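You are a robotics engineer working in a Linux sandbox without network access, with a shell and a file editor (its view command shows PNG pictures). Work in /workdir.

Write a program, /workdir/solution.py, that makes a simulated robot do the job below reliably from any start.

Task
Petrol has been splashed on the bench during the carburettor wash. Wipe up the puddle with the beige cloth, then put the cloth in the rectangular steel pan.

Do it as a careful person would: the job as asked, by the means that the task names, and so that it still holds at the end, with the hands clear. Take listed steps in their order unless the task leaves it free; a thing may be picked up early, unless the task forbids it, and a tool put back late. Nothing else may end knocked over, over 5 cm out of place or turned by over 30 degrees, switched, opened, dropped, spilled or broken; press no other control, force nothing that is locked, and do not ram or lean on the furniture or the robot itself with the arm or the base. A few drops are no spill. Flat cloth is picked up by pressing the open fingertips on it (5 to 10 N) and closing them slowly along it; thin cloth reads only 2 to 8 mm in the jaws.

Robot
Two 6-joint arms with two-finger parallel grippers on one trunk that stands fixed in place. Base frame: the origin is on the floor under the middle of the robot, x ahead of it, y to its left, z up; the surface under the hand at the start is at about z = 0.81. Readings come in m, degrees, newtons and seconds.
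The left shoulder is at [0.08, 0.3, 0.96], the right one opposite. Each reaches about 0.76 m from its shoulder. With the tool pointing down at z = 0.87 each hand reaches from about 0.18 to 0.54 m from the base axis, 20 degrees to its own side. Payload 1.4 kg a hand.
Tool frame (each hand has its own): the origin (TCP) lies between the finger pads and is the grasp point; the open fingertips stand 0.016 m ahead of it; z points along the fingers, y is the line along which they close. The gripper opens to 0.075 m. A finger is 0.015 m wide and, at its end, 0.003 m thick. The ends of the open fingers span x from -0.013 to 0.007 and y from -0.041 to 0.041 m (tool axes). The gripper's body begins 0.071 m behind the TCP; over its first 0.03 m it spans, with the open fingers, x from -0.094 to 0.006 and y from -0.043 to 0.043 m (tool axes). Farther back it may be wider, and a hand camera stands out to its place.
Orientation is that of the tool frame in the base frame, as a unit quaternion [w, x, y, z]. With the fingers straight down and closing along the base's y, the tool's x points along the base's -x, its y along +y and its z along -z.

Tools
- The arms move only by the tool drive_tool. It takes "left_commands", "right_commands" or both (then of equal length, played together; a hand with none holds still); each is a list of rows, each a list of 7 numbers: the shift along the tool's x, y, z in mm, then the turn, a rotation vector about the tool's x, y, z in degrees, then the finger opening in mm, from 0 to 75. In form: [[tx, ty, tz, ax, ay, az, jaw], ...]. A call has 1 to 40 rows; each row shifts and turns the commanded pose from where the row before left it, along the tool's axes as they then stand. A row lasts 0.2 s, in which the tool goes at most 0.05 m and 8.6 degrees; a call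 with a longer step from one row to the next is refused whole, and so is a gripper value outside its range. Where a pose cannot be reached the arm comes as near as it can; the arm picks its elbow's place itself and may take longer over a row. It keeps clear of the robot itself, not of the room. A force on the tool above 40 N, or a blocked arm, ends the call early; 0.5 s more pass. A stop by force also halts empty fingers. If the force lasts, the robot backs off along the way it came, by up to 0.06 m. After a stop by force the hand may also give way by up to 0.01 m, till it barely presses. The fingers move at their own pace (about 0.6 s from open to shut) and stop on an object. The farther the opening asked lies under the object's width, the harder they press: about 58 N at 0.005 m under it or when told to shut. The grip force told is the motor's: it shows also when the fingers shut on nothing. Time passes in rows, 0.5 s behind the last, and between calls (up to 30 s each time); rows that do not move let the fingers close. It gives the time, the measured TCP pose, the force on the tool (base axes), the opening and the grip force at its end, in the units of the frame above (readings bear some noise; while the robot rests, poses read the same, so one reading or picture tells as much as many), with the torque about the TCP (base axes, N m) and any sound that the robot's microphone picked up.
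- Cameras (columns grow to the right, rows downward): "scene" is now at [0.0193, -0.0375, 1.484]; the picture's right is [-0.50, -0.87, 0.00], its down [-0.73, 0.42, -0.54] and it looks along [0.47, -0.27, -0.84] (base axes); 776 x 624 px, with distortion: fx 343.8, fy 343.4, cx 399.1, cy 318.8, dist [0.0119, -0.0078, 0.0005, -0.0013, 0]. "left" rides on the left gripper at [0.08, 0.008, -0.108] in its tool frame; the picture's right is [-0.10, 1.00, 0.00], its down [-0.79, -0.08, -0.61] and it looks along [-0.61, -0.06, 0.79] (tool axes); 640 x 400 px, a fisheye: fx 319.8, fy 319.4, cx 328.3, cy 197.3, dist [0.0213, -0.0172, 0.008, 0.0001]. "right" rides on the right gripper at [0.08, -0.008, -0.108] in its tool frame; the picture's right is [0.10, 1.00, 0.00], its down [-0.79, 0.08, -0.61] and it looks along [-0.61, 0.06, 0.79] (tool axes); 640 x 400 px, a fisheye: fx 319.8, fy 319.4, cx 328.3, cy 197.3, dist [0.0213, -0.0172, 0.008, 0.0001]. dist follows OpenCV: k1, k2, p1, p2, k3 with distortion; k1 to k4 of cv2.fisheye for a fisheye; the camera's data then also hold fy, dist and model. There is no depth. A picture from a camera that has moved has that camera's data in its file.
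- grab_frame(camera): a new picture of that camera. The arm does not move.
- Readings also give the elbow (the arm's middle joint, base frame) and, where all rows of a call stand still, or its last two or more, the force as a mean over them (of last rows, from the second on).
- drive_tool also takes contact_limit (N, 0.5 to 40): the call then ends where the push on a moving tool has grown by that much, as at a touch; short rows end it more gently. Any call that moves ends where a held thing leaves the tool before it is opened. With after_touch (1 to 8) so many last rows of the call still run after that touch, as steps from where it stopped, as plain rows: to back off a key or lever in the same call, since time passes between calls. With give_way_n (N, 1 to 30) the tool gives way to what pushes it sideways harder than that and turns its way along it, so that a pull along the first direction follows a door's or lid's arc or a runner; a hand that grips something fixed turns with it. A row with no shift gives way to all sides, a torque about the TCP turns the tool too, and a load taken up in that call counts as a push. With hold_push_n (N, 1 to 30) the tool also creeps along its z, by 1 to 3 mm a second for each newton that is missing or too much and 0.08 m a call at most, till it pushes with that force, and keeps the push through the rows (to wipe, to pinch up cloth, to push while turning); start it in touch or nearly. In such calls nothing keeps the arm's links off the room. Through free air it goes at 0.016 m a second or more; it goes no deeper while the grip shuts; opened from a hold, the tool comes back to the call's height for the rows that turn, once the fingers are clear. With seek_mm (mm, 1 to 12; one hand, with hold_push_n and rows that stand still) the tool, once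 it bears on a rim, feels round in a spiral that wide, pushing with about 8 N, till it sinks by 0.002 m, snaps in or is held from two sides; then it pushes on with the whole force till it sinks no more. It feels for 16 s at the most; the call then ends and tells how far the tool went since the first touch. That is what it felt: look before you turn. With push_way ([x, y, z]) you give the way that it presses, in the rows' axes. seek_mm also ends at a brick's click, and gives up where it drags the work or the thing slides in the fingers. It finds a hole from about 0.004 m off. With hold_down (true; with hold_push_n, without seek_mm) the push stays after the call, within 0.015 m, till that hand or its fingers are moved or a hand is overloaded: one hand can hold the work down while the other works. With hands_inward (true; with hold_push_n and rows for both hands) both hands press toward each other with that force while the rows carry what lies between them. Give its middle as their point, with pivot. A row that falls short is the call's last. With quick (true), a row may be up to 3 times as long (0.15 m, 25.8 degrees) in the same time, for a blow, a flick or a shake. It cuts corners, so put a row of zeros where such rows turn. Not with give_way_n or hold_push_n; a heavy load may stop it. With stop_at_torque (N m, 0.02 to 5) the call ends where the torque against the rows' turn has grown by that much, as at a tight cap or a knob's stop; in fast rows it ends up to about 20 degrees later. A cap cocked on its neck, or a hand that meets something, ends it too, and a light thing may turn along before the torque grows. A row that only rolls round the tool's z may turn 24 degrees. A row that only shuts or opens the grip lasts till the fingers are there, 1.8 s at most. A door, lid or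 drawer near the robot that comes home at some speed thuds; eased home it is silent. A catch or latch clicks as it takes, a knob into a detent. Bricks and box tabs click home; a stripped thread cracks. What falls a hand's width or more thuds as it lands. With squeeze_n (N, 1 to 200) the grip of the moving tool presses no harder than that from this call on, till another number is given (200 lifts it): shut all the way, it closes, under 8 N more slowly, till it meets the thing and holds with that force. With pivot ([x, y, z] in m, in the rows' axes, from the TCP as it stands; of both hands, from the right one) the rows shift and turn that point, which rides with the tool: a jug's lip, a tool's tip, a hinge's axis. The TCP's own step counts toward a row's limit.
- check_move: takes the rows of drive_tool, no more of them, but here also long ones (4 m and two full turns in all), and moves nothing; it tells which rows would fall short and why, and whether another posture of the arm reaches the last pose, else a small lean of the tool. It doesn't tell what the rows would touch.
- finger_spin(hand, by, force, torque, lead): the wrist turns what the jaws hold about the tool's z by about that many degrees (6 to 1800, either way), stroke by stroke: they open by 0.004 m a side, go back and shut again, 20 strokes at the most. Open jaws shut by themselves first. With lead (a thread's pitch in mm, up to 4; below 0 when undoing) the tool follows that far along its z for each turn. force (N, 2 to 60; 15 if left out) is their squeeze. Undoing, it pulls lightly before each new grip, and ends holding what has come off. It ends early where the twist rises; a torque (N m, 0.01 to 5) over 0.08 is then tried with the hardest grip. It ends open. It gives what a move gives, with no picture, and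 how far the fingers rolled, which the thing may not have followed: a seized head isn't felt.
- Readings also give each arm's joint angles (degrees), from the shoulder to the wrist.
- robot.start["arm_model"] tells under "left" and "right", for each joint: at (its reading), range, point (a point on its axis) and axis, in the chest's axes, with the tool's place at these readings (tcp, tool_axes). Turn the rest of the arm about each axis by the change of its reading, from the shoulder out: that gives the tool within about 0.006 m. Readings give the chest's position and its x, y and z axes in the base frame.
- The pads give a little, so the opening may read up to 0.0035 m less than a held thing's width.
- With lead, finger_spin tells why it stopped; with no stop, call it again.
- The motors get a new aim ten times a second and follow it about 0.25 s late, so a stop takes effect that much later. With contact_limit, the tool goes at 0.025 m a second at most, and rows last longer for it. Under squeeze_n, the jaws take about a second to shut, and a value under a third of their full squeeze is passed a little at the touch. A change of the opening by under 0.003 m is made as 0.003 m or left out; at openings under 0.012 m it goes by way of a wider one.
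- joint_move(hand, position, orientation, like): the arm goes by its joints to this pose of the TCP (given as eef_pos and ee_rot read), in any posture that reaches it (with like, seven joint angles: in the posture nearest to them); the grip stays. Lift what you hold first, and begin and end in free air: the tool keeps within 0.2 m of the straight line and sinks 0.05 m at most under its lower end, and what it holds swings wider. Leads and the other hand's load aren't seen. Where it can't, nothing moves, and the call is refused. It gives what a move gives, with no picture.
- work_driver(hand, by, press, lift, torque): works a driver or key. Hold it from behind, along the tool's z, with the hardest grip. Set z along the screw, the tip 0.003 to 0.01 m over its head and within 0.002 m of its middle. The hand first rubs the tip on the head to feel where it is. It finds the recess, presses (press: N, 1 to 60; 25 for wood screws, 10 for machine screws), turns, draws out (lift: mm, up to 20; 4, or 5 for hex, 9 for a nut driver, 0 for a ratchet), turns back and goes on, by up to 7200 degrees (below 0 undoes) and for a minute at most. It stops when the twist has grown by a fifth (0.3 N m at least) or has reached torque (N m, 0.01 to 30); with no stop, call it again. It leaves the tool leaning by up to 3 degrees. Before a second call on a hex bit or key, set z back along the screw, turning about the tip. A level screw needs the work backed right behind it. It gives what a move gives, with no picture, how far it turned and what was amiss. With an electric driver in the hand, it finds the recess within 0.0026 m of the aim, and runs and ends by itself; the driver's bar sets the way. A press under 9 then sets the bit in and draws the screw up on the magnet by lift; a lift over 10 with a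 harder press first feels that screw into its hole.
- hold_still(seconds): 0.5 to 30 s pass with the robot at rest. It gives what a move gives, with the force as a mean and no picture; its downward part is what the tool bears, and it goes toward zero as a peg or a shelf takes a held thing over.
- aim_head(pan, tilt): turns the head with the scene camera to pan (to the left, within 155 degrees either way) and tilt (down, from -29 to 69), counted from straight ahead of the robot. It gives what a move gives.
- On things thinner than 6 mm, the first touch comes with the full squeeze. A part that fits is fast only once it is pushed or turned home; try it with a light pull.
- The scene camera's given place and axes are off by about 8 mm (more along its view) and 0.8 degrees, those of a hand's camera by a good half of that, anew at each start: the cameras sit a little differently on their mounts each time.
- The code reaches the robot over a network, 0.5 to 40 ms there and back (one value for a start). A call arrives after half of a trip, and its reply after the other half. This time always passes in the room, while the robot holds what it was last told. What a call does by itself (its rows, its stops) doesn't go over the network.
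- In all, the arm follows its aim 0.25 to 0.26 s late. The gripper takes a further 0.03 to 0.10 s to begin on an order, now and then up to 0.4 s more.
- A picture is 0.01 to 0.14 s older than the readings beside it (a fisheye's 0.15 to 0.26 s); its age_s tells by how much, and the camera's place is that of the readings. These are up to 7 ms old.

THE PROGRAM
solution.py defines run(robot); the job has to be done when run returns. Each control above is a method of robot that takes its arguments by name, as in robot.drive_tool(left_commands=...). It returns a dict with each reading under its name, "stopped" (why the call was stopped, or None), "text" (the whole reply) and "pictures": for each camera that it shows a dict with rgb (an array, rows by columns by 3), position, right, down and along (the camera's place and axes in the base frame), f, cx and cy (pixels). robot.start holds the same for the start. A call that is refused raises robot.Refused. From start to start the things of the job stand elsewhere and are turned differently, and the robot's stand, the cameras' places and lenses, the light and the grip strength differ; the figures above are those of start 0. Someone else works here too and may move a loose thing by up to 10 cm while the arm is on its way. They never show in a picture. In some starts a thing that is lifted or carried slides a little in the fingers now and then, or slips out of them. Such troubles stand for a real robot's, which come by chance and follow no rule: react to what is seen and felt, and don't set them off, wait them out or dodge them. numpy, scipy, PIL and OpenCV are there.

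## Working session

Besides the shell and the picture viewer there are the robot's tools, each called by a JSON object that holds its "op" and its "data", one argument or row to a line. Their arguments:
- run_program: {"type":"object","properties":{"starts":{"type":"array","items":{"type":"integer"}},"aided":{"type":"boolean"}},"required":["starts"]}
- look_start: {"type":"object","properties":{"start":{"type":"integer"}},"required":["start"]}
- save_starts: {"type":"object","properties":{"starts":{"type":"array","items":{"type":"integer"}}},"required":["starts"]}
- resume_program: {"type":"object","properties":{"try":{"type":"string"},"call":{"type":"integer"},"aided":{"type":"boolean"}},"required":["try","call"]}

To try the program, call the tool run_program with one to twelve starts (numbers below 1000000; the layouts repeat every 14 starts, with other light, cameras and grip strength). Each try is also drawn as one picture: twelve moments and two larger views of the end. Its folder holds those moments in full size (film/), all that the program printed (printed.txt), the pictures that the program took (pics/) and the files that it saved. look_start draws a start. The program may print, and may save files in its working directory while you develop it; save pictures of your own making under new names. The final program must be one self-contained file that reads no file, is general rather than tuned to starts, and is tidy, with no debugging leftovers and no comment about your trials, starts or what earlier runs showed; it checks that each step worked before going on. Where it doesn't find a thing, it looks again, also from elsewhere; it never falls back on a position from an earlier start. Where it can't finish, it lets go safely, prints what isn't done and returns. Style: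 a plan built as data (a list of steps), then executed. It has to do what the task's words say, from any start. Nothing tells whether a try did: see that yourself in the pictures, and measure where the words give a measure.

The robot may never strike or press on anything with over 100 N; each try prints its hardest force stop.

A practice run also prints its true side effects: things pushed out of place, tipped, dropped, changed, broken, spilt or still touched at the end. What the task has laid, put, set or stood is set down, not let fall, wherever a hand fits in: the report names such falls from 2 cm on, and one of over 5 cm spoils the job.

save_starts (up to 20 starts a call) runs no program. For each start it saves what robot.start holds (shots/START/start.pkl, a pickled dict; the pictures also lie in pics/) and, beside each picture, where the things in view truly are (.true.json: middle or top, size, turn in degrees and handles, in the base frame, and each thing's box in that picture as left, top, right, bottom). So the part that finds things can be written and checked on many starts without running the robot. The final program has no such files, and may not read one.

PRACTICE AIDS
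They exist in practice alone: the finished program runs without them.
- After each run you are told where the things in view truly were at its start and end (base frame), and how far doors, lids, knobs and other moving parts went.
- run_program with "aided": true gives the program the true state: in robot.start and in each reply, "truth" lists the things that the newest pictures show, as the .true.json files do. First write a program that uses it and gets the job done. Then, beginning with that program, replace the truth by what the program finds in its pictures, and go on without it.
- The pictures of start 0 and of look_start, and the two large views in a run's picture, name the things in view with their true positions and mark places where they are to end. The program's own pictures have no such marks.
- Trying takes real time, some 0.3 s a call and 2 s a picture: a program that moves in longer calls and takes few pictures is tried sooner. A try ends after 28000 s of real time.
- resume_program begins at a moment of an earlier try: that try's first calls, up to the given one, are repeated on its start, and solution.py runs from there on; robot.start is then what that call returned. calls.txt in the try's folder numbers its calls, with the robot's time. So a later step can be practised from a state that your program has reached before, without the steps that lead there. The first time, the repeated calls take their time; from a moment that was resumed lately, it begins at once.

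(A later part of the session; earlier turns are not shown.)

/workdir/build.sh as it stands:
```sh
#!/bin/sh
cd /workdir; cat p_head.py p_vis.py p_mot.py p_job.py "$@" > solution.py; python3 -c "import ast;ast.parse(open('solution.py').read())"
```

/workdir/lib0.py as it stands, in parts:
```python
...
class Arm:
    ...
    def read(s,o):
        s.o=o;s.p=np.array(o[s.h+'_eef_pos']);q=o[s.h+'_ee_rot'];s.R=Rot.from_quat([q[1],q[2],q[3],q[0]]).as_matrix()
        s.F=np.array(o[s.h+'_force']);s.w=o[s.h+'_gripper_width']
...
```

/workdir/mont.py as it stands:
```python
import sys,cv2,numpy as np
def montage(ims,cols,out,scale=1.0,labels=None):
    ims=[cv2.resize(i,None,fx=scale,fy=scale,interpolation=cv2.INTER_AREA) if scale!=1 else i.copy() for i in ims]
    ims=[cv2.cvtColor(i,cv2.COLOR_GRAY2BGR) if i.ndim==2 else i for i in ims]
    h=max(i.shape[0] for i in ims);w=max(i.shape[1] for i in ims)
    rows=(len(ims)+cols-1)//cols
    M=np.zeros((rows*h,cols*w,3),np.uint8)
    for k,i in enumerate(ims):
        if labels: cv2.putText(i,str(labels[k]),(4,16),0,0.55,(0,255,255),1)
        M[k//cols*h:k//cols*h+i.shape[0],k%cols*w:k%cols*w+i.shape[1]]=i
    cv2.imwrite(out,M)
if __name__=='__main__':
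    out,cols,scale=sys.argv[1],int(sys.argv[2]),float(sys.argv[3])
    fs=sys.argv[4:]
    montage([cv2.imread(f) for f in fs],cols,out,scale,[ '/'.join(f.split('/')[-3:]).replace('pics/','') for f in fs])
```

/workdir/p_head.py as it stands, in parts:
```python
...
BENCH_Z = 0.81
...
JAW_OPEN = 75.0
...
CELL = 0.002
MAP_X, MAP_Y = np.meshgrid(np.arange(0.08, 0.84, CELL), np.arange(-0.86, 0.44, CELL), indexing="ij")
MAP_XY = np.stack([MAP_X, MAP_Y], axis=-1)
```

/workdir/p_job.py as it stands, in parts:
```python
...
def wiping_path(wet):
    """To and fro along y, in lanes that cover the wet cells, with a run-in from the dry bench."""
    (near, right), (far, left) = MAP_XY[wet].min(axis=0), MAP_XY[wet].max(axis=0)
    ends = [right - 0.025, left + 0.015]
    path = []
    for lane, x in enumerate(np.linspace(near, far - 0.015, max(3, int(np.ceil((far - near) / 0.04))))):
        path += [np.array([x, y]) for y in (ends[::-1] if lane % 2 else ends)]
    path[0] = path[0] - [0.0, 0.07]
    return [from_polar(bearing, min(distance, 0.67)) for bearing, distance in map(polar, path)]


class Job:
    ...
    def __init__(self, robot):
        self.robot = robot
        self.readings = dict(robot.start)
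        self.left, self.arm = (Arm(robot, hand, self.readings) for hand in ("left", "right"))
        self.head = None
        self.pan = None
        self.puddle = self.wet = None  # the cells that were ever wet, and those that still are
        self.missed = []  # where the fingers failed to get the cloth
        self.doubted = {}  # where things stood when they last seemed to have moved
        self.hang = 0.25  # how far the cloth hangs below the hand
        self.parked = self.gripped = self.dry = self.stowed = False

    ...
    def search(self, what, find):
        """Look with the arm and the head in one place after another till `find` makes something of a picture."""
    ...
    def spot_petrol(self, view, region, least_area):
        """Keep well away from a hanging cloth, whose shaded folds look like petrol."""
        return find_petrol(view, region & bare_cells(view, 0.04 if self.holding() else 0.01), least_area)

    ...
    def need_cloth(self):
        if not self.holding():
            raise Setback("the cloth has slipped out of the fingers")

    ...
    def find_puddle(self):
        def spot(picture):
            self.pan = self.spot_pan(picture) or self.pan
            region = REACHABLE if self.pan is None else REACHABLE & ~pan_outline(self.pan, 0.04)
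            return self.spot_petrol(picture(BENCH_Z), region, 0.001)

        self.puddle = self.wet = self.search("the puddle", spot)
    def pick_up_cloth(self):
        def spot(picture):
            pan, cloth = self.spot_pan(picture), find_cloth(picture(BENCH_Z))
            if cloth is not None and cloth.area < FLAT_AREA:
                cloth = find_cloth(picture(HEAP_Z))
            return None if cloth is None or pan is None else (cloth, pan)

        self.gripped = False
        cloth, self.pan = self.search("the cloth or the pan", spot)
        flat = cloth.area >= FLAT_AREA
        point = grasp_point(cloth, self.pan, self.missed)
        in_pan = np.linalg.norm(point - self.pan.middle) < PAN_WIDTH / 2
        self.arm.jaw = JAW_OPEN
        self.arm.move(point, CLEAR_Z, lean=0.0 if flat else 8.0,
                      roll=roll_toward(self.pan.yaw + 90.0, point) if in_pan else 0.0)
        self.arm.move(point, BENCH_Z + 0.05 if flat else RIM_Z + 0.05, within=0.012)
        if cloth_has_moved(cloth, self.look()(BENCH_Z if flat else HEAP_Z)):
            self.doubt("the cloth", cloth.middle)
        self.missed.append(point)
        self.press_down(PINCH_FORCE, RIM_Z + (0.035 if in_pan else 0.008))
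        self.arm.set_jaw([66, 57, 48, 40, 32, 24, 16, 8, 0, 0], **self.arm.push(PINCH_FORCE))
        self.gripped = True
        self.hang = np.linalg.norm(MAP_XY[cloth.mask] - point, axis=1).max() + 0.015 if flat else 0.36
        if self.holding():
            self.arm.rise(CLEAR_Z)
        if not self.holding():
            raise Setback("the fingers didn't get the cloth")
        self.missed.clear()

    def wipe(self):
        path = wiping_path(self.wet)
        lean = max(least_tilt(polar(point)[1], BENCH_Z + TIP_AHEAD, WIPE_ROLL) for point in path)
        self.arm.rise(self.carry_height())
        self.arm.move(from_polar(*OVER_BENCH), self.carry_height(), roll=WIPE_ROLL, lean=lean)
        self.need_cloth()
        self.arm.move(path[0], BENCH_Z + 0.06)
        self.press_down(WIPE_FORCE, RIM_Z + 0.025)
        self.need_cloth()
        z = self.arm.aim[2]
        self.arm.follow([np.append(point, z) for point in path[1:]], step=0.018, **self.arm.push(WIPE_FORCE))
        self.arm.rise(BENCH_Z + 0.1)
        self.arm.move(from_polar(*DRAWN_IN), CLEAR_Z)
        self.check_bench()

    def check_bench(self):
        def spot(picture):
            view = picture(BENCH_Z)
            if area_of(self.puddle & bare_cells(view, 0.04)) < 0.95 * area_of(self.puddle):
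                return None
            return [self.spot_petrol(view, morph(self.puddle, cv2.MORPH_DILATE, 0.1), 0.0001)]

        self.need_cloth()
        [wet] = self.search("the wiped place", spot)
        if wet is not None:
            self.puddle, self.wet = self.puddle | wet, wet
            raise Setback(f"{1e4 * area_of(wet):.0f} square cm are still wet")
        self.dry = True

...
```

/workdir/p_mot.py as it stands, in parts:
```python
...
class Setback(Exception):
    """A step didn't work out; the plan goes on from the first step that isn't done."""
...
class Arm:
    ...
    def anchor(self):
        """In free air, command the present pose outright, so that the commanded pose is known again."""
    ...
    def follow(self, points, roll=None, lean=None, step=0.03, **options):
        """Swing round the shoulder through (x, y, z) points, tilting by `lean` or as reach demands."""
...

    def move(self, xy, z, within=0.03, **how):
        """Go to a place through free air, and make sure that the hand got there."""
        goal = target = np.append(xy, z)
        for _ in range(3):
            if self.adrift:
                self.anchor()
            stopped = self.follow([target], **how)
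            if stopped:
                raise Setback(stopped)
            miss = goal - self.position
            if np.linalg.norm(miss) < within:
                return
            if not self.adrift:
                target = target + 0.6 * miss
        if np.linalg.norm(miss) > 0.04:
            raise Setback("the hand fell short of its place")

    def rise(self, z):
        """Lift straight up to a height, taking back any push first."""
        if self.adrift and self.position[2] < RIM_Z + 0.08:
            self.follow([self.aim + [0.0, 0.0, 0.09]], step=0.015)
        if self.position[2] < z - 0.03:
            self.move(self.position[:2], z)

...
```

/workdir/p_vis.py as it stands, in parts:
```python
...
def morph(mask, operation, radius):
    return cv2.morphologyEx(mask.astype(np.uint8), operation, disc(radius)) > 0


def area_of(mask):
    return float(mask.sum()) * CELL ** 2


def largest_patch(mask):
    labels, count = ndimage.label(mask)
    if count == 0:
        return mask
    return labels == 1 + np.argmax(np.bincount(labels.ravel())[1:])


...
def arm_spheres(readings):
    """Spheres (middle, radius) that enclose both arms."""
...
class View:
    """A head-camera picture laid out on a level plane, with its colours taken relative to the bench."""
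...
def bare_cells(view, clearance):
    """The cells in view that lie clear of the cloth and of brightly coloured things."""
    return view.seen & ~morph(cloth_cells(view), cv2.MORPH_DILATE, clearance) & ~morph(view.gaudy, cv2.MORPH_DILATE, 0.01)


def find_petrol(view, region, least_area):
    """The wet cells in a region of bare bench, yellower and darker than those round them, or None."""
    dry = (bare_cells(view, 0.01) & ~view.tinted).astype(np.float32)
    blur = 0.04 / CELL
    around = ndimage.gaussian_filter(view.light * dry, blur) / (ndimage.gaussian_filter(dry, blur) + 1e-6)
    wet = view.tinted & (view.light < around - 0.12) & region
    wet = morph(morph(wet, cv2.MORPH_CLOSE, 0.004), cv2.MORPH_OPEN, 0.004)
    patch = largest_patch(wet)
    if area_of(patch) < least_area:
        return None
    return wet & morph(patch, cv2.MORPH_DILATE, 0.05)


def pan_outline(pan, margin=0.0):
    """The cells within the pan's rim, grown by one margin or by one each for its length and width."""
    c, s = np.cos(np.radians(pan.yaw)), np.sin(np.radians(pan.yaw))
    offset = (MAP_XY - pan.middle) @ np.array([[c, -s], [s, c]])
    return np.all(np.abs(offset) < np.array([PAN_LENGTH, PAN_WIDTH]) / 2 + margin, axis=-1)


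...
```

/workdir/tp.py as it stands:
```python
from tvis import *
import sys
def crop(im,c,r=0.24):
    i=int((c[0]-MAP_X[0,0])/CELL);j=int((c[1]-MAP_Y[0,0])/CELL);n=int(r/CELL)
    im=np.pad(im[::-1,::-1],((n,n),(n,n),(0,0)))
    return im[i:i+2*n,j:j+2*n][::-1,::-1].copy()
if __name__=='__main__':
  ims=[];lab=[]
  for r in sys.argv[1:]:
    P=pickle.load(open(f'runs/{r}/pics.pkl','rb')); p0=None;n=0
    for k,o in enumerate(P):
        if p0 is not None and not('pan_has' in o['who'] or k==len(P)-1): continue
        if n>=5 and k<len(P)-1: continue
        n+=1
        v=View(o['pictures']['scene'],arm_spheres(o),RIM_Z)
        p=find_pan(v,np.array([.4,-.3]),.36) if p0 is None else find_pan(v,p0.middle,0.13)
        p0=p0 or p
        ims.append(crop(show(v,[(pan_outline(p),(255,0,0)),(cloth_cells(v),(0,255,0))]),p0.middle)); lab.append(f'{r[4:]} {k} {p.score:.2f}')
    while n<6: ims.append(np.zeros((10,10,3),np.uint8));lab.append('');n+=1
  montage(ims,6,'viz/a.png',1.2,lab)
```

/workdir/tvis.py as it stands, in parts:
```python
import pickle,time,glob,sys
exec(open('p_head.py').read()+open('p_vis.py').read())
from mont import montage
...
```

View /workdir/viz/a.png

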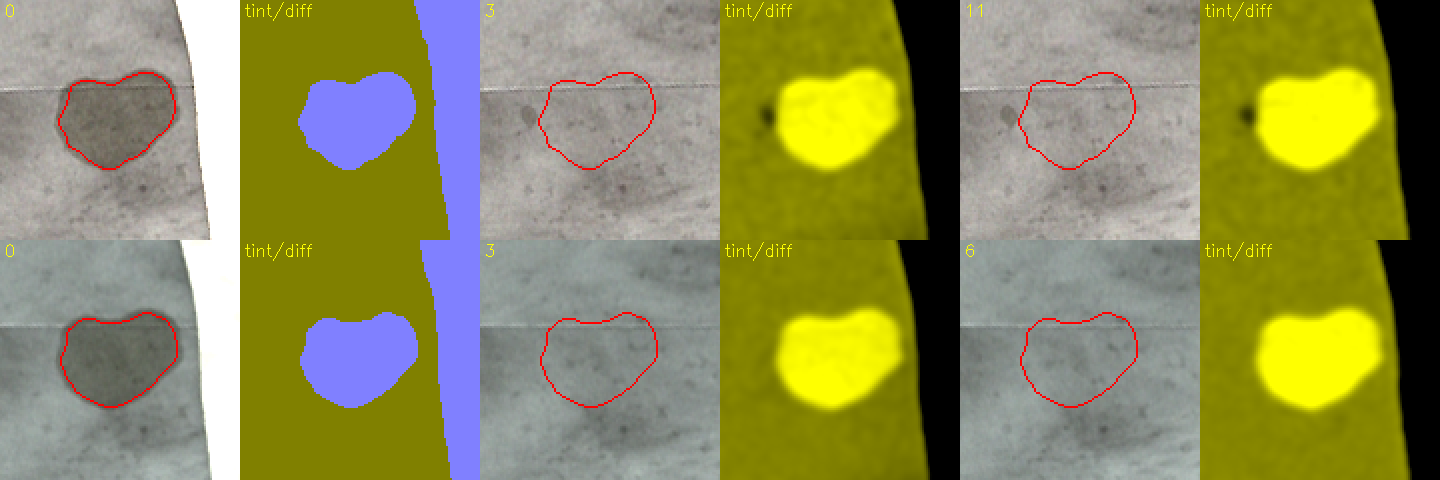

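```bash
cd /workdir && cat > tspot.py <<'E'
from tvis import *
from tp import crop
import multiprocessing as mp
exec(open('p_mot.py').read()); exec(open('p_job.py').read())
def one(r):
    cv2.setNumThreads(1)
    P=pickle.load(open(r+'/pics.pkl','rb'))
    V=lambda k: View(P[k]['pictures']['scene'],arm_spheres(P[k]),BENCH_Z)
    v0=V(0); w=find_petrol(v0,(MAP_X>0.2)&(MAP_Y>-0.3),0.001); c=MAP_XY[w].mean(0); s=r[5:]; out=[]
    for k in range(len(P)):
        if 'check_bench' not in P[k]['who']: continue
        v=V(k); both=bare_cells(v0,0.01)&bare_cells(v,0.04); d=v.light-v0.light
        dry=(both&~morph(w,cv2.MORPH_DILATE,0.012)).astype(np.float32); b=0.03/CELL
        d=d-ndimage.gaussian_filter(d*dry,b)/(ndimage.gaussian_filter(dry,b)+1e-6)
        out_=both&morph(w,cv2.MORPH_DILATE,0.1)&~morph(w,cv2.MORPH_DILATE,0.002); in_=both&morph(w,cv2.MORPH_ERODE,0.004)
        s+=f' | pic {k} outside min {d[out_].min():.2f} inside min {d[in_].min():.2f} med {np.median(d[in_]):.2f} eye {np.linalg.norm(v.eye-v0.eye):.4f} areas '+str([round(area_of(out_&(d<-t))*1e4,1) for t in (.06,.08,.1)])
        im=np.clip(128+500*d,0,255).astype(np.uint8); im[~both]=0; out.append((crop(np.dstack([im]*3)[::-1,::-1].copy(),c,.17),r[5:]))
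    return s,out
if __name__=='__main__':
    R=mp.Pool(4).map(one,[r for p in sys.argv[1:] for r in sorted(glob.glob(f'runs/{p}*')) if glob.glob(r+'/pics.pkl')])
    for s,_ in R: print(s)
    I=[o for _,x in R for o in x]; montage([i[0] for i in I],9,'viz/a.png',1,[i[1] for i in I])
E
python3 tspot.py 007 008 009 010 012 015
```

```text
007_start0 | pic 3 outside min -0.05 inside min 0.26 med 0.32 eye 0.0000 areas [0.0, 0.0, 0.0]
007_start2 | pic 3 outside min -0.04 inside min 0.25 med 0.30 eye 0.0001 areas [0.0, 0.0, 0.0]
007_start3 | pic 3 outside min -0.04 inside min 0.25 med 0.31 eye 0.0000 areas [0.0, 0.0, 0.0]
007_start4 | pic 3 outside min -0.05 inside min 0.25 med 0.30 eye 0.0000 areas [0.0, 0.0, 0.0]
008_start32 | pic 3 outside min -0.02 inside min 0.25 med 0.28 eye 0.0000 areas [0.0, 0.0, 0.0]
008_start33 | pic 3 outside min -0.05 inside min 0.27 med 0.31 eye 0.0001 areas [0.0, 0.0, 0.0]
008_start34 | pic 3 outside min -0.02 inside min 0.25 med 0.29 eye 0.0000 areas [0.0, 0.0, 0.0]
008_start35 | pic 3 outside min -0.05 inside min 0.25 med 0.31 eye 0.0000 areas [0.0, 0.0, 0.0]
008_start36 | pic 3 outside min -0.03 inside min 0.26 med 0.30 eye 0.0000 areas [0.0, 0.0, 0.0]
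008_start38 | pic 3 outside min -0.03 inside min 0.26 med 0.31 eye 0.0000 areas [0.0, 0.0, 0.0]
008_start39 | pic 3 outside min -0.04 inside min 0.24 med 0.30 eye 0.0000 areas [0.0, 0.0, 0.0]
008_start41 | pic 3 outside min -0.03 inside min 0.24 med 0.31 eye 0.0000 areas [0.0, 0.0, 0.0]
009_start0 | pic 5 outside min -0.04 inside min 0.26 med 0.33 eye 0.0000 areas [0.0, 0.0, 0.0]
009_start1 | pic 3 outside min -0.03 inside min 0.26 med 0.31 eye 0.0000 areas [0.0, 0.0, 0.0]
009_start10 | pic 3 outside min -0.05 inside min 0.23 med 0.30 eye 0.0000 areas [0.0, 0.0, 0.0]
009_start11 | pic 3 outside min -0.21 inside min -0.02 med 0.03 eye 0.0000 areas [16.4, 14.9, 13.0] | pic 4 outside min -0.17 inside min 0.26 med 0.31 eye 0.0000 areas [2.7, 2.1, 1.7]
009_start13 | pic 3 outside min -0.03 inside min 0.25 med 0.30 eye 0.0000 areas [0.0, 0.0, 0.0]
009_start2 | pic 3 outside min -0.04 inside min 0.24 med 0.30 eye 0.0000 areas [0.0, 0.0, 0.0]
009_start5 | pic 3 outside min -0.02 inside min 0.26 med 0.30 eye 0.0001 areas [0.0, 0.0, 0.0]
009_start8 | pic 3 outside min -0.03 inside min 0.25 med 0.30 eye 0.0000 areas [0.0, 0.0, 0.0]
010_start1 | pic 3 outside min -0.02 inside min 0.26 med 0.31 eye 0.0001 areas [0.0, 0.0, 0.0]
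010_start10 | pic 3 outside min -0.07 inside min 0.24 med 0.31 eye 0.0000 areas [0.7, 0.0, 0.0]
010_start11 | pic 3 outside min -0.04 inside min 0.24 med 0.30 eye 0.0000 areas [0.0, 0.0, 0.0]
010_start13 | pic 3 outside min -0.03 inside min 0.25 med 0.31 eye 0.0000 areas [0.0, 0.0, 0.0]
010_start14 | pic 4 outside min -0.04 inside min 0.25 med 0.30 eye 0.0000 areas [0.0, 0.0, 0.0]
010_start2 | pic 21 outside min -0.04 inside min 0.26 med 0.32 eye 0.0001 areas [0.0, 0.0, 0.0]
010_start5 | pic 3 outside min -0.03 inside min 0.27 med 0.31 eye 0.0001 areas [0.0, 0.0, 0.0]
010_start8 | pic 5 outside min -0.03 inside min 0.25 med 0.30 eye 0.0000 areas [0.0, 0.0, 0.0]
012_start42 | pic 3 outside min -0.05 inside min 0.24 med 0.30 eye 0.0001 areas [0.0, 0.0, 0.0]
012_start43 | pic 3 outside min -0.03 inside min 0.26 med 0.30 eye 0.0000 areas [0.0, 0.0, 0.0]
012_start44 | pic 3 outside min -0.03 inside min 0.25 med 0.31 eye 0.0001 areas [0.0, 0.0, 0.0]
012_start45 | pic 3 outside min -0.03 inside min 0.25 med 0.30 eye 0.0001 areas [0.0, 0.0, 0.0]
012_start46 | pic 3 outside min -0.04 inside min 0.25 med 0.32 eye 0.0000 areas [0.0, 0.0, 0.0]
012_start47 | pic 3 outside min -0.03 inside min 0.25 med 0.30 eye 0.0000 areas [0.0, 0.0, 0.0]
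012_start48 | pic 3 outside min -0.03 inside min 0.25 med 0.31 eye 0.0000 areas [0.0, 0.0, 0.0]
012_start49 | pic 3 outside min -0.04 inside min 0.26 med 0.31 eye 0.0000 areas [0.0, 0.0, 0.0]
015_start11 | pic 3 outside min -0.03 inside min 0.25 med 0.30 eye 0.0000 areas [0.0, 0.0, 0.0]
015_start56 | pic 4 outside min -0.03 inside min 0.26 med 0.31 eye 0.0001 areas [0.0, 0.0, 0.0]
015_start57 | pic 3 outside min -0.04 inside min 0.25 med 0.31 eye 0.0001 areas [0.0, 0.0, 0.0]
015_start58 | pic 19 outside min -0.02 inside min 0.26 med 0.32 eye 0.0001 areas [0.0, 0.0, 0.0]
015_start61 | pic 3 outside min -0.03 inside min 0.25 med 0.31 eye 0.0000 areas [0.0, 0.0, 0.0]
015_start64 | pic 5 outside min -0.03 inside min 0.27 med 0.32 eye 0.0000 areas [0.0, 0.0, 0.0]
015_start66 | pic 3 outside min -0.19 inside min 0.23 med 0.30 eye 0.0001 areas [2.8, 2.3, 1.7]
015_start69 | pic 3 outside min -0.04 inside min 0.26 med 0.30 eye 0.0000 areas [0.0, 0.0, 0.0]
```

View /workdir/viz/a.png

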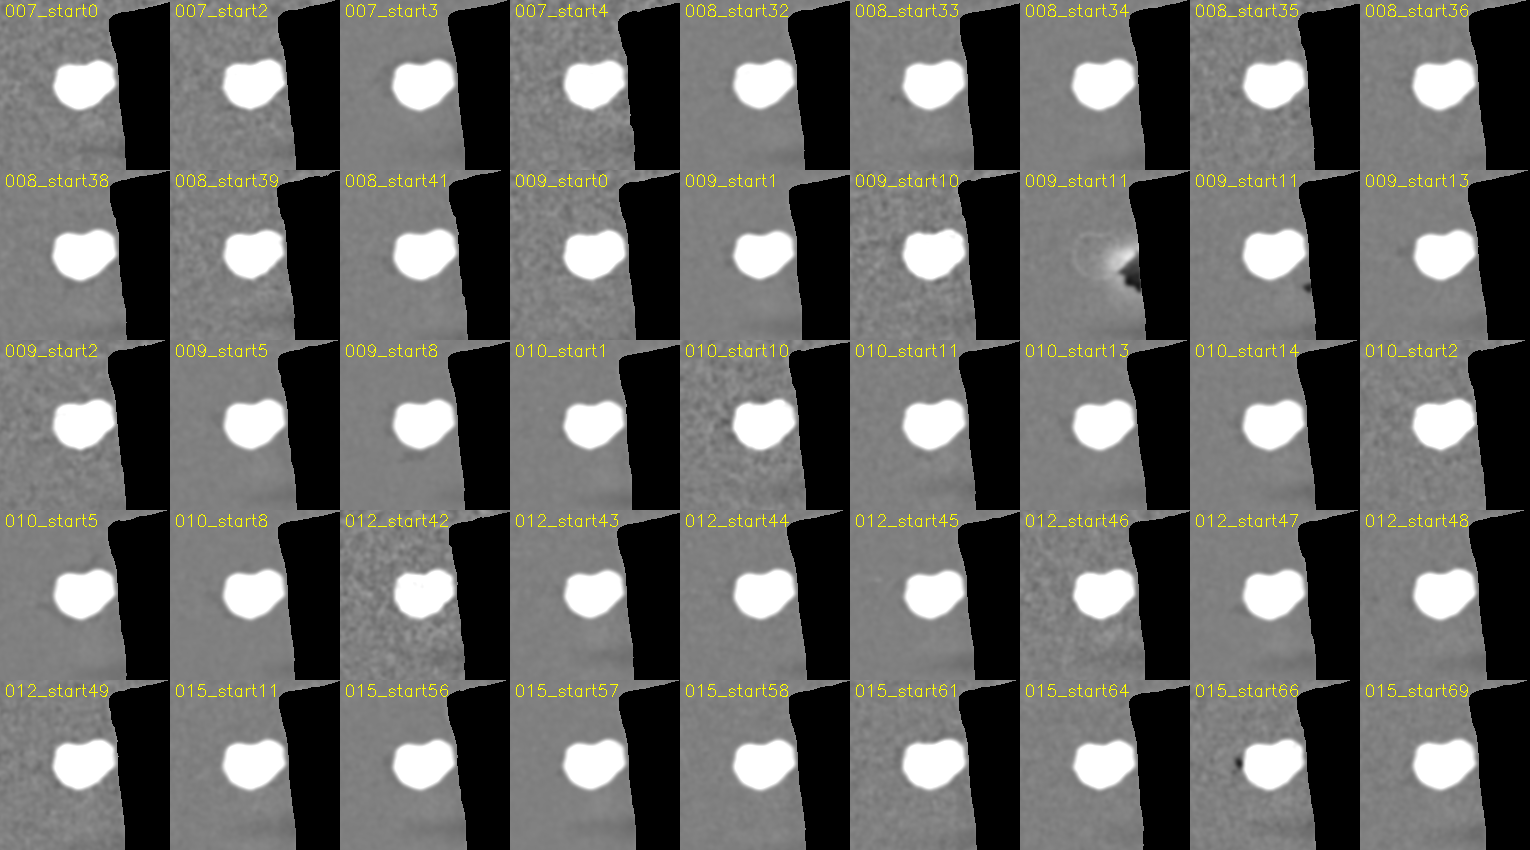

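```bash
cd /workdir && python3 - <<'E'
s = open('p_vis.py').read()
old = s[s.index("def find_petrol("):s.index("def pan_outline(")]
new = '''def local_mean(values, where):
    """For each cell, the mean over those of the chosen cells that lie within a few centimetres."""
    weights, blur = where.astype(np.float32), 0.04 / CELL
    return ndimage.gaussian_filter(values * weights, blur) / (ndimage.gaussian_filter(weights, blur) + 1e-6)


def find_petrol(view, region, least_area):
    """The wet cells in a region of bare bench, yellower and darker than those round them, or None."""
    around = local_mean(view.light, bare_cells(view, 0.01) & ~view.tinted)
    wet = view.tinted & (view.light < around - 0.12) & region
    wet = morph(morph(wet, cv2.MORPH_CLOSE, 0.004), cv2.MORPH_OPEN, 0.004)
    patch = largest_patch(wet)
    if area_of(patch) < least_area:
        return None
    return wet & morph(patch, cv2.MORPH_DILATE, 0.05)


def find_traces(before, after, puddle):
    """Spots too small to show a tint: darker than before the wipe, or wet then and no lighter now."""
    if np.linalg.norm(after.eye - before.eye) > 0.002:
        return np.zeros_like(puddle)
    shown = bare_cells(before, 0.01) & bare_cells(after, 0.04)
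    change = after.light - before.light
    change -= local_mean(change, shown & ~morph(puddle, cv2.MORPH_DILATE, 0.012))
    darker = morph(puddle, cv2.MORPH_DILATE, 0.06) & (change < -0.1)
    no_lighter = morph(puddle & before.tinted, cv2.MORPH_ERODE, 0.004) & (change < 0.15)
    return morph((darker | no_lighter) & shown, cv2.MORPH_OPEN, 0.002)


'''
s = s.replace(old, new)
open('p_vis.py','w').write(s)

s = open('p_mot.py').read()
old = s[s.index("    def move(self"):s.index("    def rise(self")]
new = '''    def move(self, xy, z, **how):
        """Go to a place through free air, and make sure that the hand got there."""
        goal = np.append(xy, z)
        for _ in range(2):
            if self.adrift:
                self.anchor()
            stopped = self.follow([goal], **how)
            if stopped:
                raise Setback(stopped)
            if not self.adrift:
                break
        if np.linalg.norm(self.position - goal) > 0.035:
            raise Setback("the hand fell short of its place")

'''
s = s.replace(old, new)
open('p_mot.py','w').write(s)

s = open('p_job.py').read()
s = s.replace(", within=0.012", "")
s = s.replace("ends = [right - 0.025, left + 0.015]", "ends = [right - 0.025, left + 0.03]")
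s = s.replace("self.arm.move(path[0], BENCH_Z + 0.06)", "self.arm.move(path[0], BENCH_Z + 0.08)")
s = s.replace("lean=0.0 if flat else 8.0", "lean=0.0 if flat else 12.0")
s = s.replace("        self.missed.append(point)\n", "")
s = s.replace("        self.arm.jaw = JAW_OPEN\n", "        self.missed.append(point)\n        self.arm.jaw = JAW_OPEN\n")
s = s.replace('''        self.missed = [] ''', '''        self.unwiped = None  # the view in which the puddle was found
        self.missed = [] ''')
s = s.replace('''            return self.spot_petrol(picture(BENCH_Z), region, 0.001)
''', '''            self.unwiped = picture(BENCH_Z)
            return self.spot_petrol(self.unwiped, region, 0.001)
''')
old = s[s.index("            return [self.spot_petrol("):s.index("            self.puddle, self.wet = self.puddle | wet, wet")]
new = '''            traces = find_traces(self.unwiped, view, self.puddle)
            petrol = self.spot_petrol(view, morph(self.puddle, cv2.MORPH_DILATE, 0.1), 0.0001)
            return traces if petrol is None else traces | petrol

        self.need_cloth()
        wet = self.search("the wiped place", spot)
        if area_of(wet) > 0.00005:
'''
s = s.replace(old, new)
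s = s.replace('f"{1e4 * area_of(wet):.0f} square cm are still wet"', 'f"{1e4 * area_of(wet):.1f} square cm are still wet"')
open('p_job.py','w').write(s)
E
cat > ttr.py <<'E'
from tvis import *
import multiprocessing as mp
exec(open('p_mot.py').read()); exec(open('p_job.py').read())
def one(r):
    cv2.setNumThreads(1)
    P=pickle.load(open(r+'/pics.pkl','rb'))
    V=lambda k: View(P[k]['pictures']['scene'],arm_spheres(P[k]),BENCH_Z)
    v0=V(0); w=find_petrol(v0,(MAP_X>0.2)&(MAP_Y>-0.3),0.001)
    return r[5:],[round(area_of(find_traces(v0,V(k),w))*1e4,1) for k in range(len(P)) if 'check_bench' in P[k]['who']]
if __name__=='__main__':
    R=mp.Pool(4).map(one,[r for p in sys.argv[1:] for r in sorted(glob.glob(f'runs/{p}*')) if glob.glob(r+'/pics.pkl')])
    print(len(R),[r for r in R if any(r[1])])
E
python3 ttr.py 007 008 009 010 012 015; sed -n '/def pick_up_cloth/,/def hover_over_pan/p' p_job.py
```

```text
44 [('009_start11', [86.5, 1.8]), ('015_start66', [1.7])]
    def pick_up_cloth(self):
        def spot(picture):
            pan, cloth = self.spot_pan(picture), find_cloth(picture(BENCH_Z))
            if cloth is not None and cloth.area < FLAT_AREA:
                cloth = find_cloth(picture(HEAP_Z))
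            return None if cloth is None or pan is None else (cloth, pan)

        self.gripped = False
        cloth, self.pan = self.search("the cloth or the pan", spot)
        flat = cloth.area >= FLAT_AREA
        point = grasp_point(cloth, self.pan, self.missed)
        in_pan = np.linalg.norm(point - self.pan.middle) < PAN_WIDTH / 2
        self.missed.append(point)
        self.arm.jaw = JAW_OPEN
        self.arm.move(point, CLEAR_Z, lean=0.0 if flat else 12.0,
                      roll=roll_toward(self.pan.yaw + 90.0, point) if in_pan else 0.0)
        self.arm.move(point, BENCH_Z + 0.05 if flat else RIM_Z + 0.05)
        if cloth_has_moved(cloth, self.look()(BENCH_Z if flat else HEAP_Z)):
            self.doubt("the cloth", cloth.middle)
        self.press_down(PINCH_FORCE, RIM_Z + (0.035 if in_pan else 0.008))
        self.arm.set_jaw([66, 57, 48, 40, 32, 24, 16, 8, 0, 0], **self.arm.push(PINCH_FORCE))
        self.gripped = True
        self.hang = np.linalg.norm(MAP_XY[cloth.mask] - point, axis=1).max() + 0.015 if flat else 0.36
        if self.holding():
            self.arm.rise(CLEAR_Z)
        if not self.holding():
            raise Setback("the fingers didn't get the cloth")
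        self.missed.clear()

    def wipe(self):
        path = wiping_path(self.wet)
        lean = max(least_tilt(polar(point)[1], BENCH_Z + TIP_AHEAD, WIPE_ROLL) for point in path)
        self.arm.rise(self.carry_height())
        self.arm.move(from_polar(*OVER_BENCH), self.carry_height(), roll=WIPE_ROLL, lean=lean)
        self.need_cloth()
        self.arm.move(path[0], BENCH_Z + 0.08)
        self.press_down(WIPE_FORCE, RIM_Z + 0.025)
        self.need_cloth()
        z = self.arm.aim[2]
        self.arm.follow([np.append(point, z) for point in path[1:]], step=0.018, **self.arm.push(WIPE_FORCE))
        self.arm.rise(BENCH_Z + 0.1)
        self.arm.move(from_polar(*DRAWN_IN), CLEAR_Z)
        self.check_bench()

    def check_bench(self):
        def spot(picture):
            view = picture(BENCH_Z)
            if area_of(self.puddle & bare_cells(view, 0.04)) < 0.95 * area_of(self.puddle):
                return None
            traces = find_traces(self.unwiped, view, self.puddle)
            petrol = self.spot_petrol(view, morph(self.puddle, cv2.MORPH_DILATE, 0.1), 0.0001)
            return traces if petrol is None else traces | petrol

        self.need_cloth()
        wet = self.search("the wiped place", spot)
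        if area_of(wet) > 0.00005:
            self.puddle, self.wet = self.puddle | wet, wet
            raise Setback(f"{1e4 * area_of(wet):.1f} square cm are still wet")
        self.dry = True

    def hover_over_pan(self):
```

```bash
cd /workdir && sed -i "s/^_EXP = .*/_EXP = {119: 'partial', 95: 'rim', 16: 'drop_wipe', 74: 'panshift', 147: 'drop_puddle', 84: 'rim', 0: 'drop_hover', 125: 'drop_lookout'}/" p_exp.py && ./build.sh p_dev.py p_exp.py
```

```text
(no output)
```

{"op": "run_program", "data": {
  "starts": [56,66,67,69,58,64,61,57]
}}

```text
start 56: the program ran to its end; ended at 102 s after 49 calls; force stops 0; side effects: none; picture: runs/016_start56/film.png
truly, at the start (base frame, m): microfibre cloth middle [0.441, -0.171, 0.813], its own corners [[0.254, -0.026, 0.816], [0.296, -0.347, 0.813], [0.617, -0.31, 0.817], [0.575, 0.01, 0.813]], 100% lying open; steel drain pan middle [0.379, -0.521, 0.84], turned -61.0 degrees; vice screw bar middle [0.367, 0.385, 0.856], turned to 0.0 degrees (shut 0.0, open 200.0); vice jaw middle [0.442, 0.385, 0.88], slid to 0.0 (shut 0.0, open 0.08); water jug middle [0.699, -0.52, 0.915], turned 110.0 degrees
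truly, at the end (base frame, m): microfibre cloth middle [0.368, -0.502, 0.84], its own corners [[0.354, -0.511, 0.816], [0.314, -0.498, 0.819], [0.422, -0.564, 0.825], [0.44, -0.608, 0.817]], 22% lying open; steel drain pan middle [0.379, -0.521, 0.84], turned -61.0 degrees; vice screw bar middle [0.367, 0.385, 0.856], turned to 0.0 degrees (shut 0.0, open 200.0); vice jaw middle [0.442, 0.385, 0.88], slid to 0.0 (shut 0.0, open 0.08)
truly, parts that move: vice screw bar turns from 0 (shut) to 200 (open) degrees: 0 at the start, 0 to 0 on the way, 0 at the end; vice jaw slides from 0 (shut) to 80 (open) mm: 0 at the start, 0 to 0 on the way, 0 at the end; choke lever turns from 0 (shut) to 60 (open) degrees: 0 at the start, 0 to 0 on the way, 0 at the end
EXP partial
puddle 0.008144
wipe up the puddle: 82.1 square cm are still wet
Done: the puddle is wiped up and the cloth lies in the pan.

start 66: the program ran to its end; ended at 187 s after 97 calls; force stops 0; side effects: none; picture: runs/016_start66/film.png
truly, at the start (base frame, m): microfibre cloth middle [0.441, -0.171, 0.813], its own corners [[0.254, -0.026, 0.816], [0.296, -0.347, 0.813], [0.617, -0.31, 0.817], [0.575, 0.01, 0.813]], 100% lying open; steel drain pan middle [0.32, -0.489, 0.84], turned 95.0 degrees; vice screw bar middle [0.367, 0.385, 0.856], turned to 0.0 degrees (shut 0.0, open 200.0); vice jaw middle [0.442, 0.385, 0.88], slid to 0.0 (shut 0.0, open 0.08); water jug middle [0.541, -0.52, 0.915], turned 110.0 degrees; yellow fuse tub middle [0.711, -0.3, 0.835], turned -90.0 degrees
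truly, at the end (base frame, m): microfibre cloth middle [0.358, -0.471, 0.84], its own corners [[0.34, -0.473, 0.853], [0.347, -0.471, 0.816], [0.296, -0.441, 0.825], [0.265, -0.4, 0.817]], 19% lying open; steel drain pan middle [0.351, -0.49, 0.84], turned 97.0 degrees; vice screw bar middle [0.367, 0.385, 0.856], turned to 0.0 degrees (shut 0.0, open 200.0); vice jaw middle [0.442, 0.385, 0.88], slid to 0.0 (shut 0.0, open 0.08); water jug middle [0.554, -0.527, 0.915], turned 113.0 degrees
truly, parts that move: vice screw bar turns from 0 (shut) to 200 (open) degrees: 0 at the start, 0 to 0 on the way, 0 at the end; vice jaw slides from 0 (shut) to 80 (open) mm: 0 at the start, 0 to 0 on the way, 0 at the end; choke lever turns from 0 (shut) to 60 (open) degrees: 0 at the start, 0 to 0 on the way, 0 at the end
EXP rim
puddle 0.008172
put the cloth in the pan: 70 square cm of the cloth lie outside the pan
put the cloth in the pan: 8 square cm of the cloth lie outside the pan
pick up the cloth: the hand fell short of its place
Done: the puddle is wiped up and the cloth lies in the pan.

start 67: the program ran to its end; ended at 88 s after 40 calls; force stops 0; side effects: none; picture: runs/016_start67/film.png
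truly, at the start (base frame, m): microfibre cloth middle [0.441, -0.171, 0.813], its own corners [[0.254, -0.026, 0.816], [0.296, -0.347, 0.813], [0.617, -0.31, 0.817], [0.575, 0.01, 0.813]], 100% lying open; steel drain pan middle [0.371, -0.503, 0.84], turned 16.0 degrees; vice screw bar middle [0.367, 0.385, 0.856], turned to 0.0 degrees (shut 0.0, open 200.0); vice jaw middle [0.442, 0.385, 0.88], slid to 0.0 (shut 0.0, open 0.08); water jug middle [0.649, -0.52, 0.915], turned 110.0 degrees; yellow fuse tub middle [0.819, -0.3, 0.835], turned -90.0 degrees
truly, at the end (base frame, m): microfibre cloth middle [0.372, -0.492, 0.839], its own corners [[0.332, -0.51, 0.817], [0.307, -0.599, 0.817], [0.425, -0.461, 0.817], [0.463, -0.405, 0.818]], 22% lying open; steel drain pan middle [0.371, -0.503, 0.84], turned 16.0 degrees; vice screw bar middle [0.367, 0.385, 0.856], turned to 0.0 degrees (shut 0.0, open 200.0); vice jaw middle [0.442, 0.385, 0.88], slid to 0.0 (shut 0.0, open 0.08)
truly, parts that move: vice screw bar turns from 0 (shut) to 200 (open) degrees: 0 at the start, 0 to 0 on the way, 0 at the end; vice jaw slides from 0 (shut) to 80 (open) mm: 0 at the start, 0 to 0 on the way, 0 at the end; choke lever turns from 0 (shut) to 60 (open) degrees: 0 at the start, 0 to 0 on the way, 0 at the end
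EXP drop_wipe
puddle 0.007932
dropped, width 0.0045
Done: the puddle is wiped up and the cloth lies in the pan.

start 69: the program ran to its end; ended at 88 s after 43 calls; force stops 0; side effects: none; picture: runs/016_start69/film.png
truly, at the start (base frame, m): microfibre cloth middle [0.441, -0.171, 0.813], its own corners [[0.254, -0.026, 0.816], [0.296, -0.347, 0.813], [0.617, -0.31, 0.817], [0.575, 0.01, 0.813]], 100% lying open; steel drain pan middle [0.327, -0.505, 0.84], turned 74.0 degrees; vice screw bar middle [0.367, 0.385, 0.856], turned to 0.0 degrees (shut 0.0, open 200.0); vice jaw middle [0.442, 0.385, 0.88], slid to 0.0 (shut 0.0, open 0.08); water jug middle [0.6, -0.576, 0.915], turned 110.0 degrees; yellow fuse tub middle [0.77, -0.357, 0.835], turned -90.0 degrees
truly, at the end (base frame, m): microfibre cloth middle [0.327, -0.497, 0.84], its own corners [[0.292, -0.467, 0.817], [0.289, -0.453, 0.819], [0.309, -0.567, 0.817], [0.323, -0.583, 0.821]], 21% lying open; steel drain pan middle [0.327, -0.505, 0.84], turned 74.0 degrees; vice screw bar middle [0.367, 0.385, 0.856], turned to 0.0 degrees (shut 0.0, open 200.0); vice jaw middle [0.442, 0.385, 0.88], slid to 0.0 (shut 0.0, open 0.08)
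truly, parts that move: vice screw bar turns from 0 (shut) to 200 (open) degrees: 0 at the start, 0 to 0 on the way, 0 at the end; vice jaw slides from 0 (shut) to 80 (open) mm: 0 at the start, 0 to 0 on the way, 0 at the end; choke lever turns from 0 (shut) to 60 (open) degrees: 0 at the start, 0 to 0 on the way, 0 at the end
EXP panshift
puddle 0.008308
Done: the puddle is wiped up and the cloth lies in the pan.

start 58: the program ran to its end; ended at 145 s after 67 calls; force stops 0; side effects: none; picture: runs/016_start58/film.png
truly, at the start (base frame, m): microfibre cloth middle [0.441, -0.121, 0.813], its own corners [[0.254, 0.024, 0.816], [0.296, -0.297, 0.813], [0.617, -0.26, 0.817], [0.575, 0.06, 0.813]], 100% lying open; steel drain pan middle [0.383, -0.46, 0.84], turned 145.0 degrees; vice screw bar middle [0.367, 0.435, 0.856], turned to 0.0 degrees (shut 0.0, open 200.0); vice jaw middle [0.442, 0.435, 0.88], slid to 0.0 (shut 0.0, open 0.08); water jug middle [0.758, -0.47, 0.915], turned 110.0 degrees
truly, at the end (base frame, m): microfibre cloth middle [0.357, -0.442, 0.84], its own corners [[0.339, -0.352, 0.818], [0.309, -0.364, 0.817], [0.288, -0.425, 0.818], [0.314, -0.48, 0.821]], 20% lying open; steel drain pan middle [0.383, -0.46, 0.84], turned 146.0 degrees; vice screw bar middle [0.367, 0.435, 0.856], turned to 0.0 degrees (shut 0.0, open 200.0); vice jaw middle [0.442, 0.435, 0.88], slid to 0.0 (shut 0.0, open 0.08)
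truly, parts that move: vice screw bar turns from 0 (shut) to 200 (open) degrees: 0 at the start, 0 to 0 on the way, 0 at the end; vice jaw slides from 0 (shut) to 80 (open) mm: 0 at the start, 0 to 0 on the way, 0 at the end; choke lever turns from 0 (shut) to 60 (open) degrees: 0 at the start, 0 to 0 on the way, 0 at the end
EXP drop_puddle
puddle 0.008216
dropped, width 0.0
wipe up the puddle: the cloth has slipped out of the fingers
Done: the puddle is wiped up and the cloth lies in the pan.

start 64: the program ran to its end; ended at 90 s after 44 calls; force stops 0; side effects: none; picture: runs/016_start64/film.png
truly, at the start (base frame, m): microfibre cloth middle [0.441, -0.121, 0.813], its own corners [[0.254, 0.024, 0.816], [0.296, -0.297, 0.813], [0.617, -0.26, 0.817], [0.575, 0.06, 0.813]], 100% lying open; steel drain pan middle [0.344, -0.482, 0.84], turned 84.0 degrees; vice screw bar middle [0.367, 0.435, 0.856], turned to 0.0 degrees (shut 0.0, open 200.0); vice jaw middle [0.442, 0.435, 0.88], slid to 0.0 (shut 0.0, open 0.08); water jug middle [0.551, -0.47, 0.915], turned 110.0 degrees; yellow fuse tub middle [0.721, -0.25, 0.835], turned -90.0 degrees
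truly, at the end (base frame, m): microfibre cloth middle [0.373, -0.486, 0.838], its own corners [[0.392, -0.435, 0.817], [0.37, -0.444, 0.82], [0.364, -0.519, 0.817], [0.411, -0.558, 0.819]], 22% lying open; steel drain pan middle [0.344, -0.482, 0.84], turned 84.0 degrees; vice screw bar middle [0.367, 0.435, 0.856], turned to 0.0 degrees (shut 0.0, open 200.0); vice jaw middle [0.442, 0.435, 0.88], slid to 0.0 (shut 0.0, open 0.08); water jug middle [0.551, -0.47, 0.915], turned 110.0 degrees
truly, parts that move: vice screw bar turns from 0 (shut) to 200 (open) degrees: 0 at the start, 0 to 0 on the way, 0 at the end; vice jaw slides from 0 (shut) to 80 (open) mm: 0 at the start, 0 to 0 on the way, 0 at the end; choke lever turns from 0 (shut) to 60 (open) degrees: 0 at the start, 0 to 0 on the way, 0 at the end
EXP rim
puddle 0.008067999999999999
Done: the puddle is wiped up and the cloth lies in the pan.

start 61: the program ran to its end; ended at 113 s after 56 calls; force stops 0; side effects: none; picture: runs/016_start61/film.png
truly, at the start (base frame, m): microfibre cloth middle [0.441, -0.171, 0.813], its own corners [[0.254, -0.026, 0.816], [0.296, -0.347, 0.813], [0.617, -0.31, 0.817], [0.575, 0.01, 0.813]], 100% lying open; steel drain pan middle [0.313, -0.48, 0.84], turned 0.0 degrees; vice screw bar middle [0.367, 0.385, 0.856], turned to 0.0 degrees (shut 0.0, open 200.0); vice jaw middle [0.442, 0.385, 0.88], slid to 0.0 (shut 0.0, open 0.08); water jug middle [0.553, -0.52, 0.915], turned 110.0 degrees; yellow fuse tub middle [0.723, -0.3, 0.835], turned -90.0 degrees
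truly, at the end (base frame, m): microfibre cloth middle [0.302, -0.483, 0.84], its own corners [[0.329, -0.501, 0.83], [0.408, -0.54, 0.817], [0.397, -0.456, 0.817], [0.351, -0.407, 0.817]], 23% lying open; steel drain pan middle [0.313, -0.48, 0.84], turned 0.0 degrees; vice screw bar middle [0.367, 0.385, 0.856], turned to 0.0 degrees (shut 0.0, open 200.0); vice jaw middle [0.442, 0.385, 0.88], slid to 0.0 (shut 0.0, open 0.08); water jug middle [0.553, -0.52, 0.915], turned 110.0 degrees
truly, parts that move: vice screw bar turns from 0 (shut) to 200 (open) degrees: 0 at the start, 0 to 0 on the way, 0 at the end; vice jaw slides from 0 (shut) to 80 (open) mm: 0 at the start, 0 to 0 on the way, 0 at the end; choke lever turns from 0 (shut) to 60 (open) degrees: 0 at the start, 0 to 0 on the way, 0 at the end
EXP drop_hover
puddle 0.008527999999999999
dropped, width 0.0
put the cloth in the pan: the cloth has slipped out of the fingers
Done: the puddle is wiped up and the cloth lies in the pan.

start 57: the program ran to its end; ended at 112 s after 53 calls; force stops 0; side effects: none; picture: runs/016_start57/film.png
truly, at the start (base frame, m): microfibre cloth middle [0.441, -0.171, 0.813], its own corners [[0.254, -0.026, 0.816], [0.296, -0.347, 0.813], [0.617, -0.31, 0.817], [0.575, 0.01, 0.813]], 100% lying open; steel drain pan middle [0.368, -0.529, 0.84], turned 127.0 degrees; vice screw bar middle [0.367, 0.385, 0.856], turned to 0.0 degrees (shut 0.0, open 200.0); vice jaw middle [0.442, 0.385, 0.88], slid to 0.0 (shut 0.0, open 0.08); water jug middle [0.685, -0.52, 0.915], turned 110.0 degrees
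truly, at the end (base frame, m): microfibre cloth middle [0.378, -0.519, 0.841], its own corners [[0.436, -0.584, 0.817], [0.412, -0.552, 0.818], [0.396, -0.559, 0.838], [0.371, -0.593, 0.817]], 20% lying open; steel drain pan middle [0.368, -0.529, 0.84], turned 127.0 degrees; vice screw bar middle [0.367, 0.385, 0.856], turned to 0.0 degrees (shut 0.0, open 200.0); vice jaw middle [0.442, 0.385, 0.88], slid to 0.0 (shut 0.0, open 0.08)
truly, parts that move: vice screw bar turns from 0 (shut) to 200 (open) degrees: 0 at the start, 0 to 0 on the way, 0 at the end; vice jaw slides from 0 (shut) to 80 (open) mm: 0 at the start, 0 to 0 on the way, 0 at the end; choke lever turns from 0 (shut) to 60 (open) degrees: 0 at the start, 0 to 0 on the way, 0 at the end
EXP drop_lookout
puddle 0.008159999999999999
dropped, width 0.0
wipe up the puddle: the cloth has slipped out of the fingers
Done: the puddle is wiped up and the cloth lies in the pan.
```

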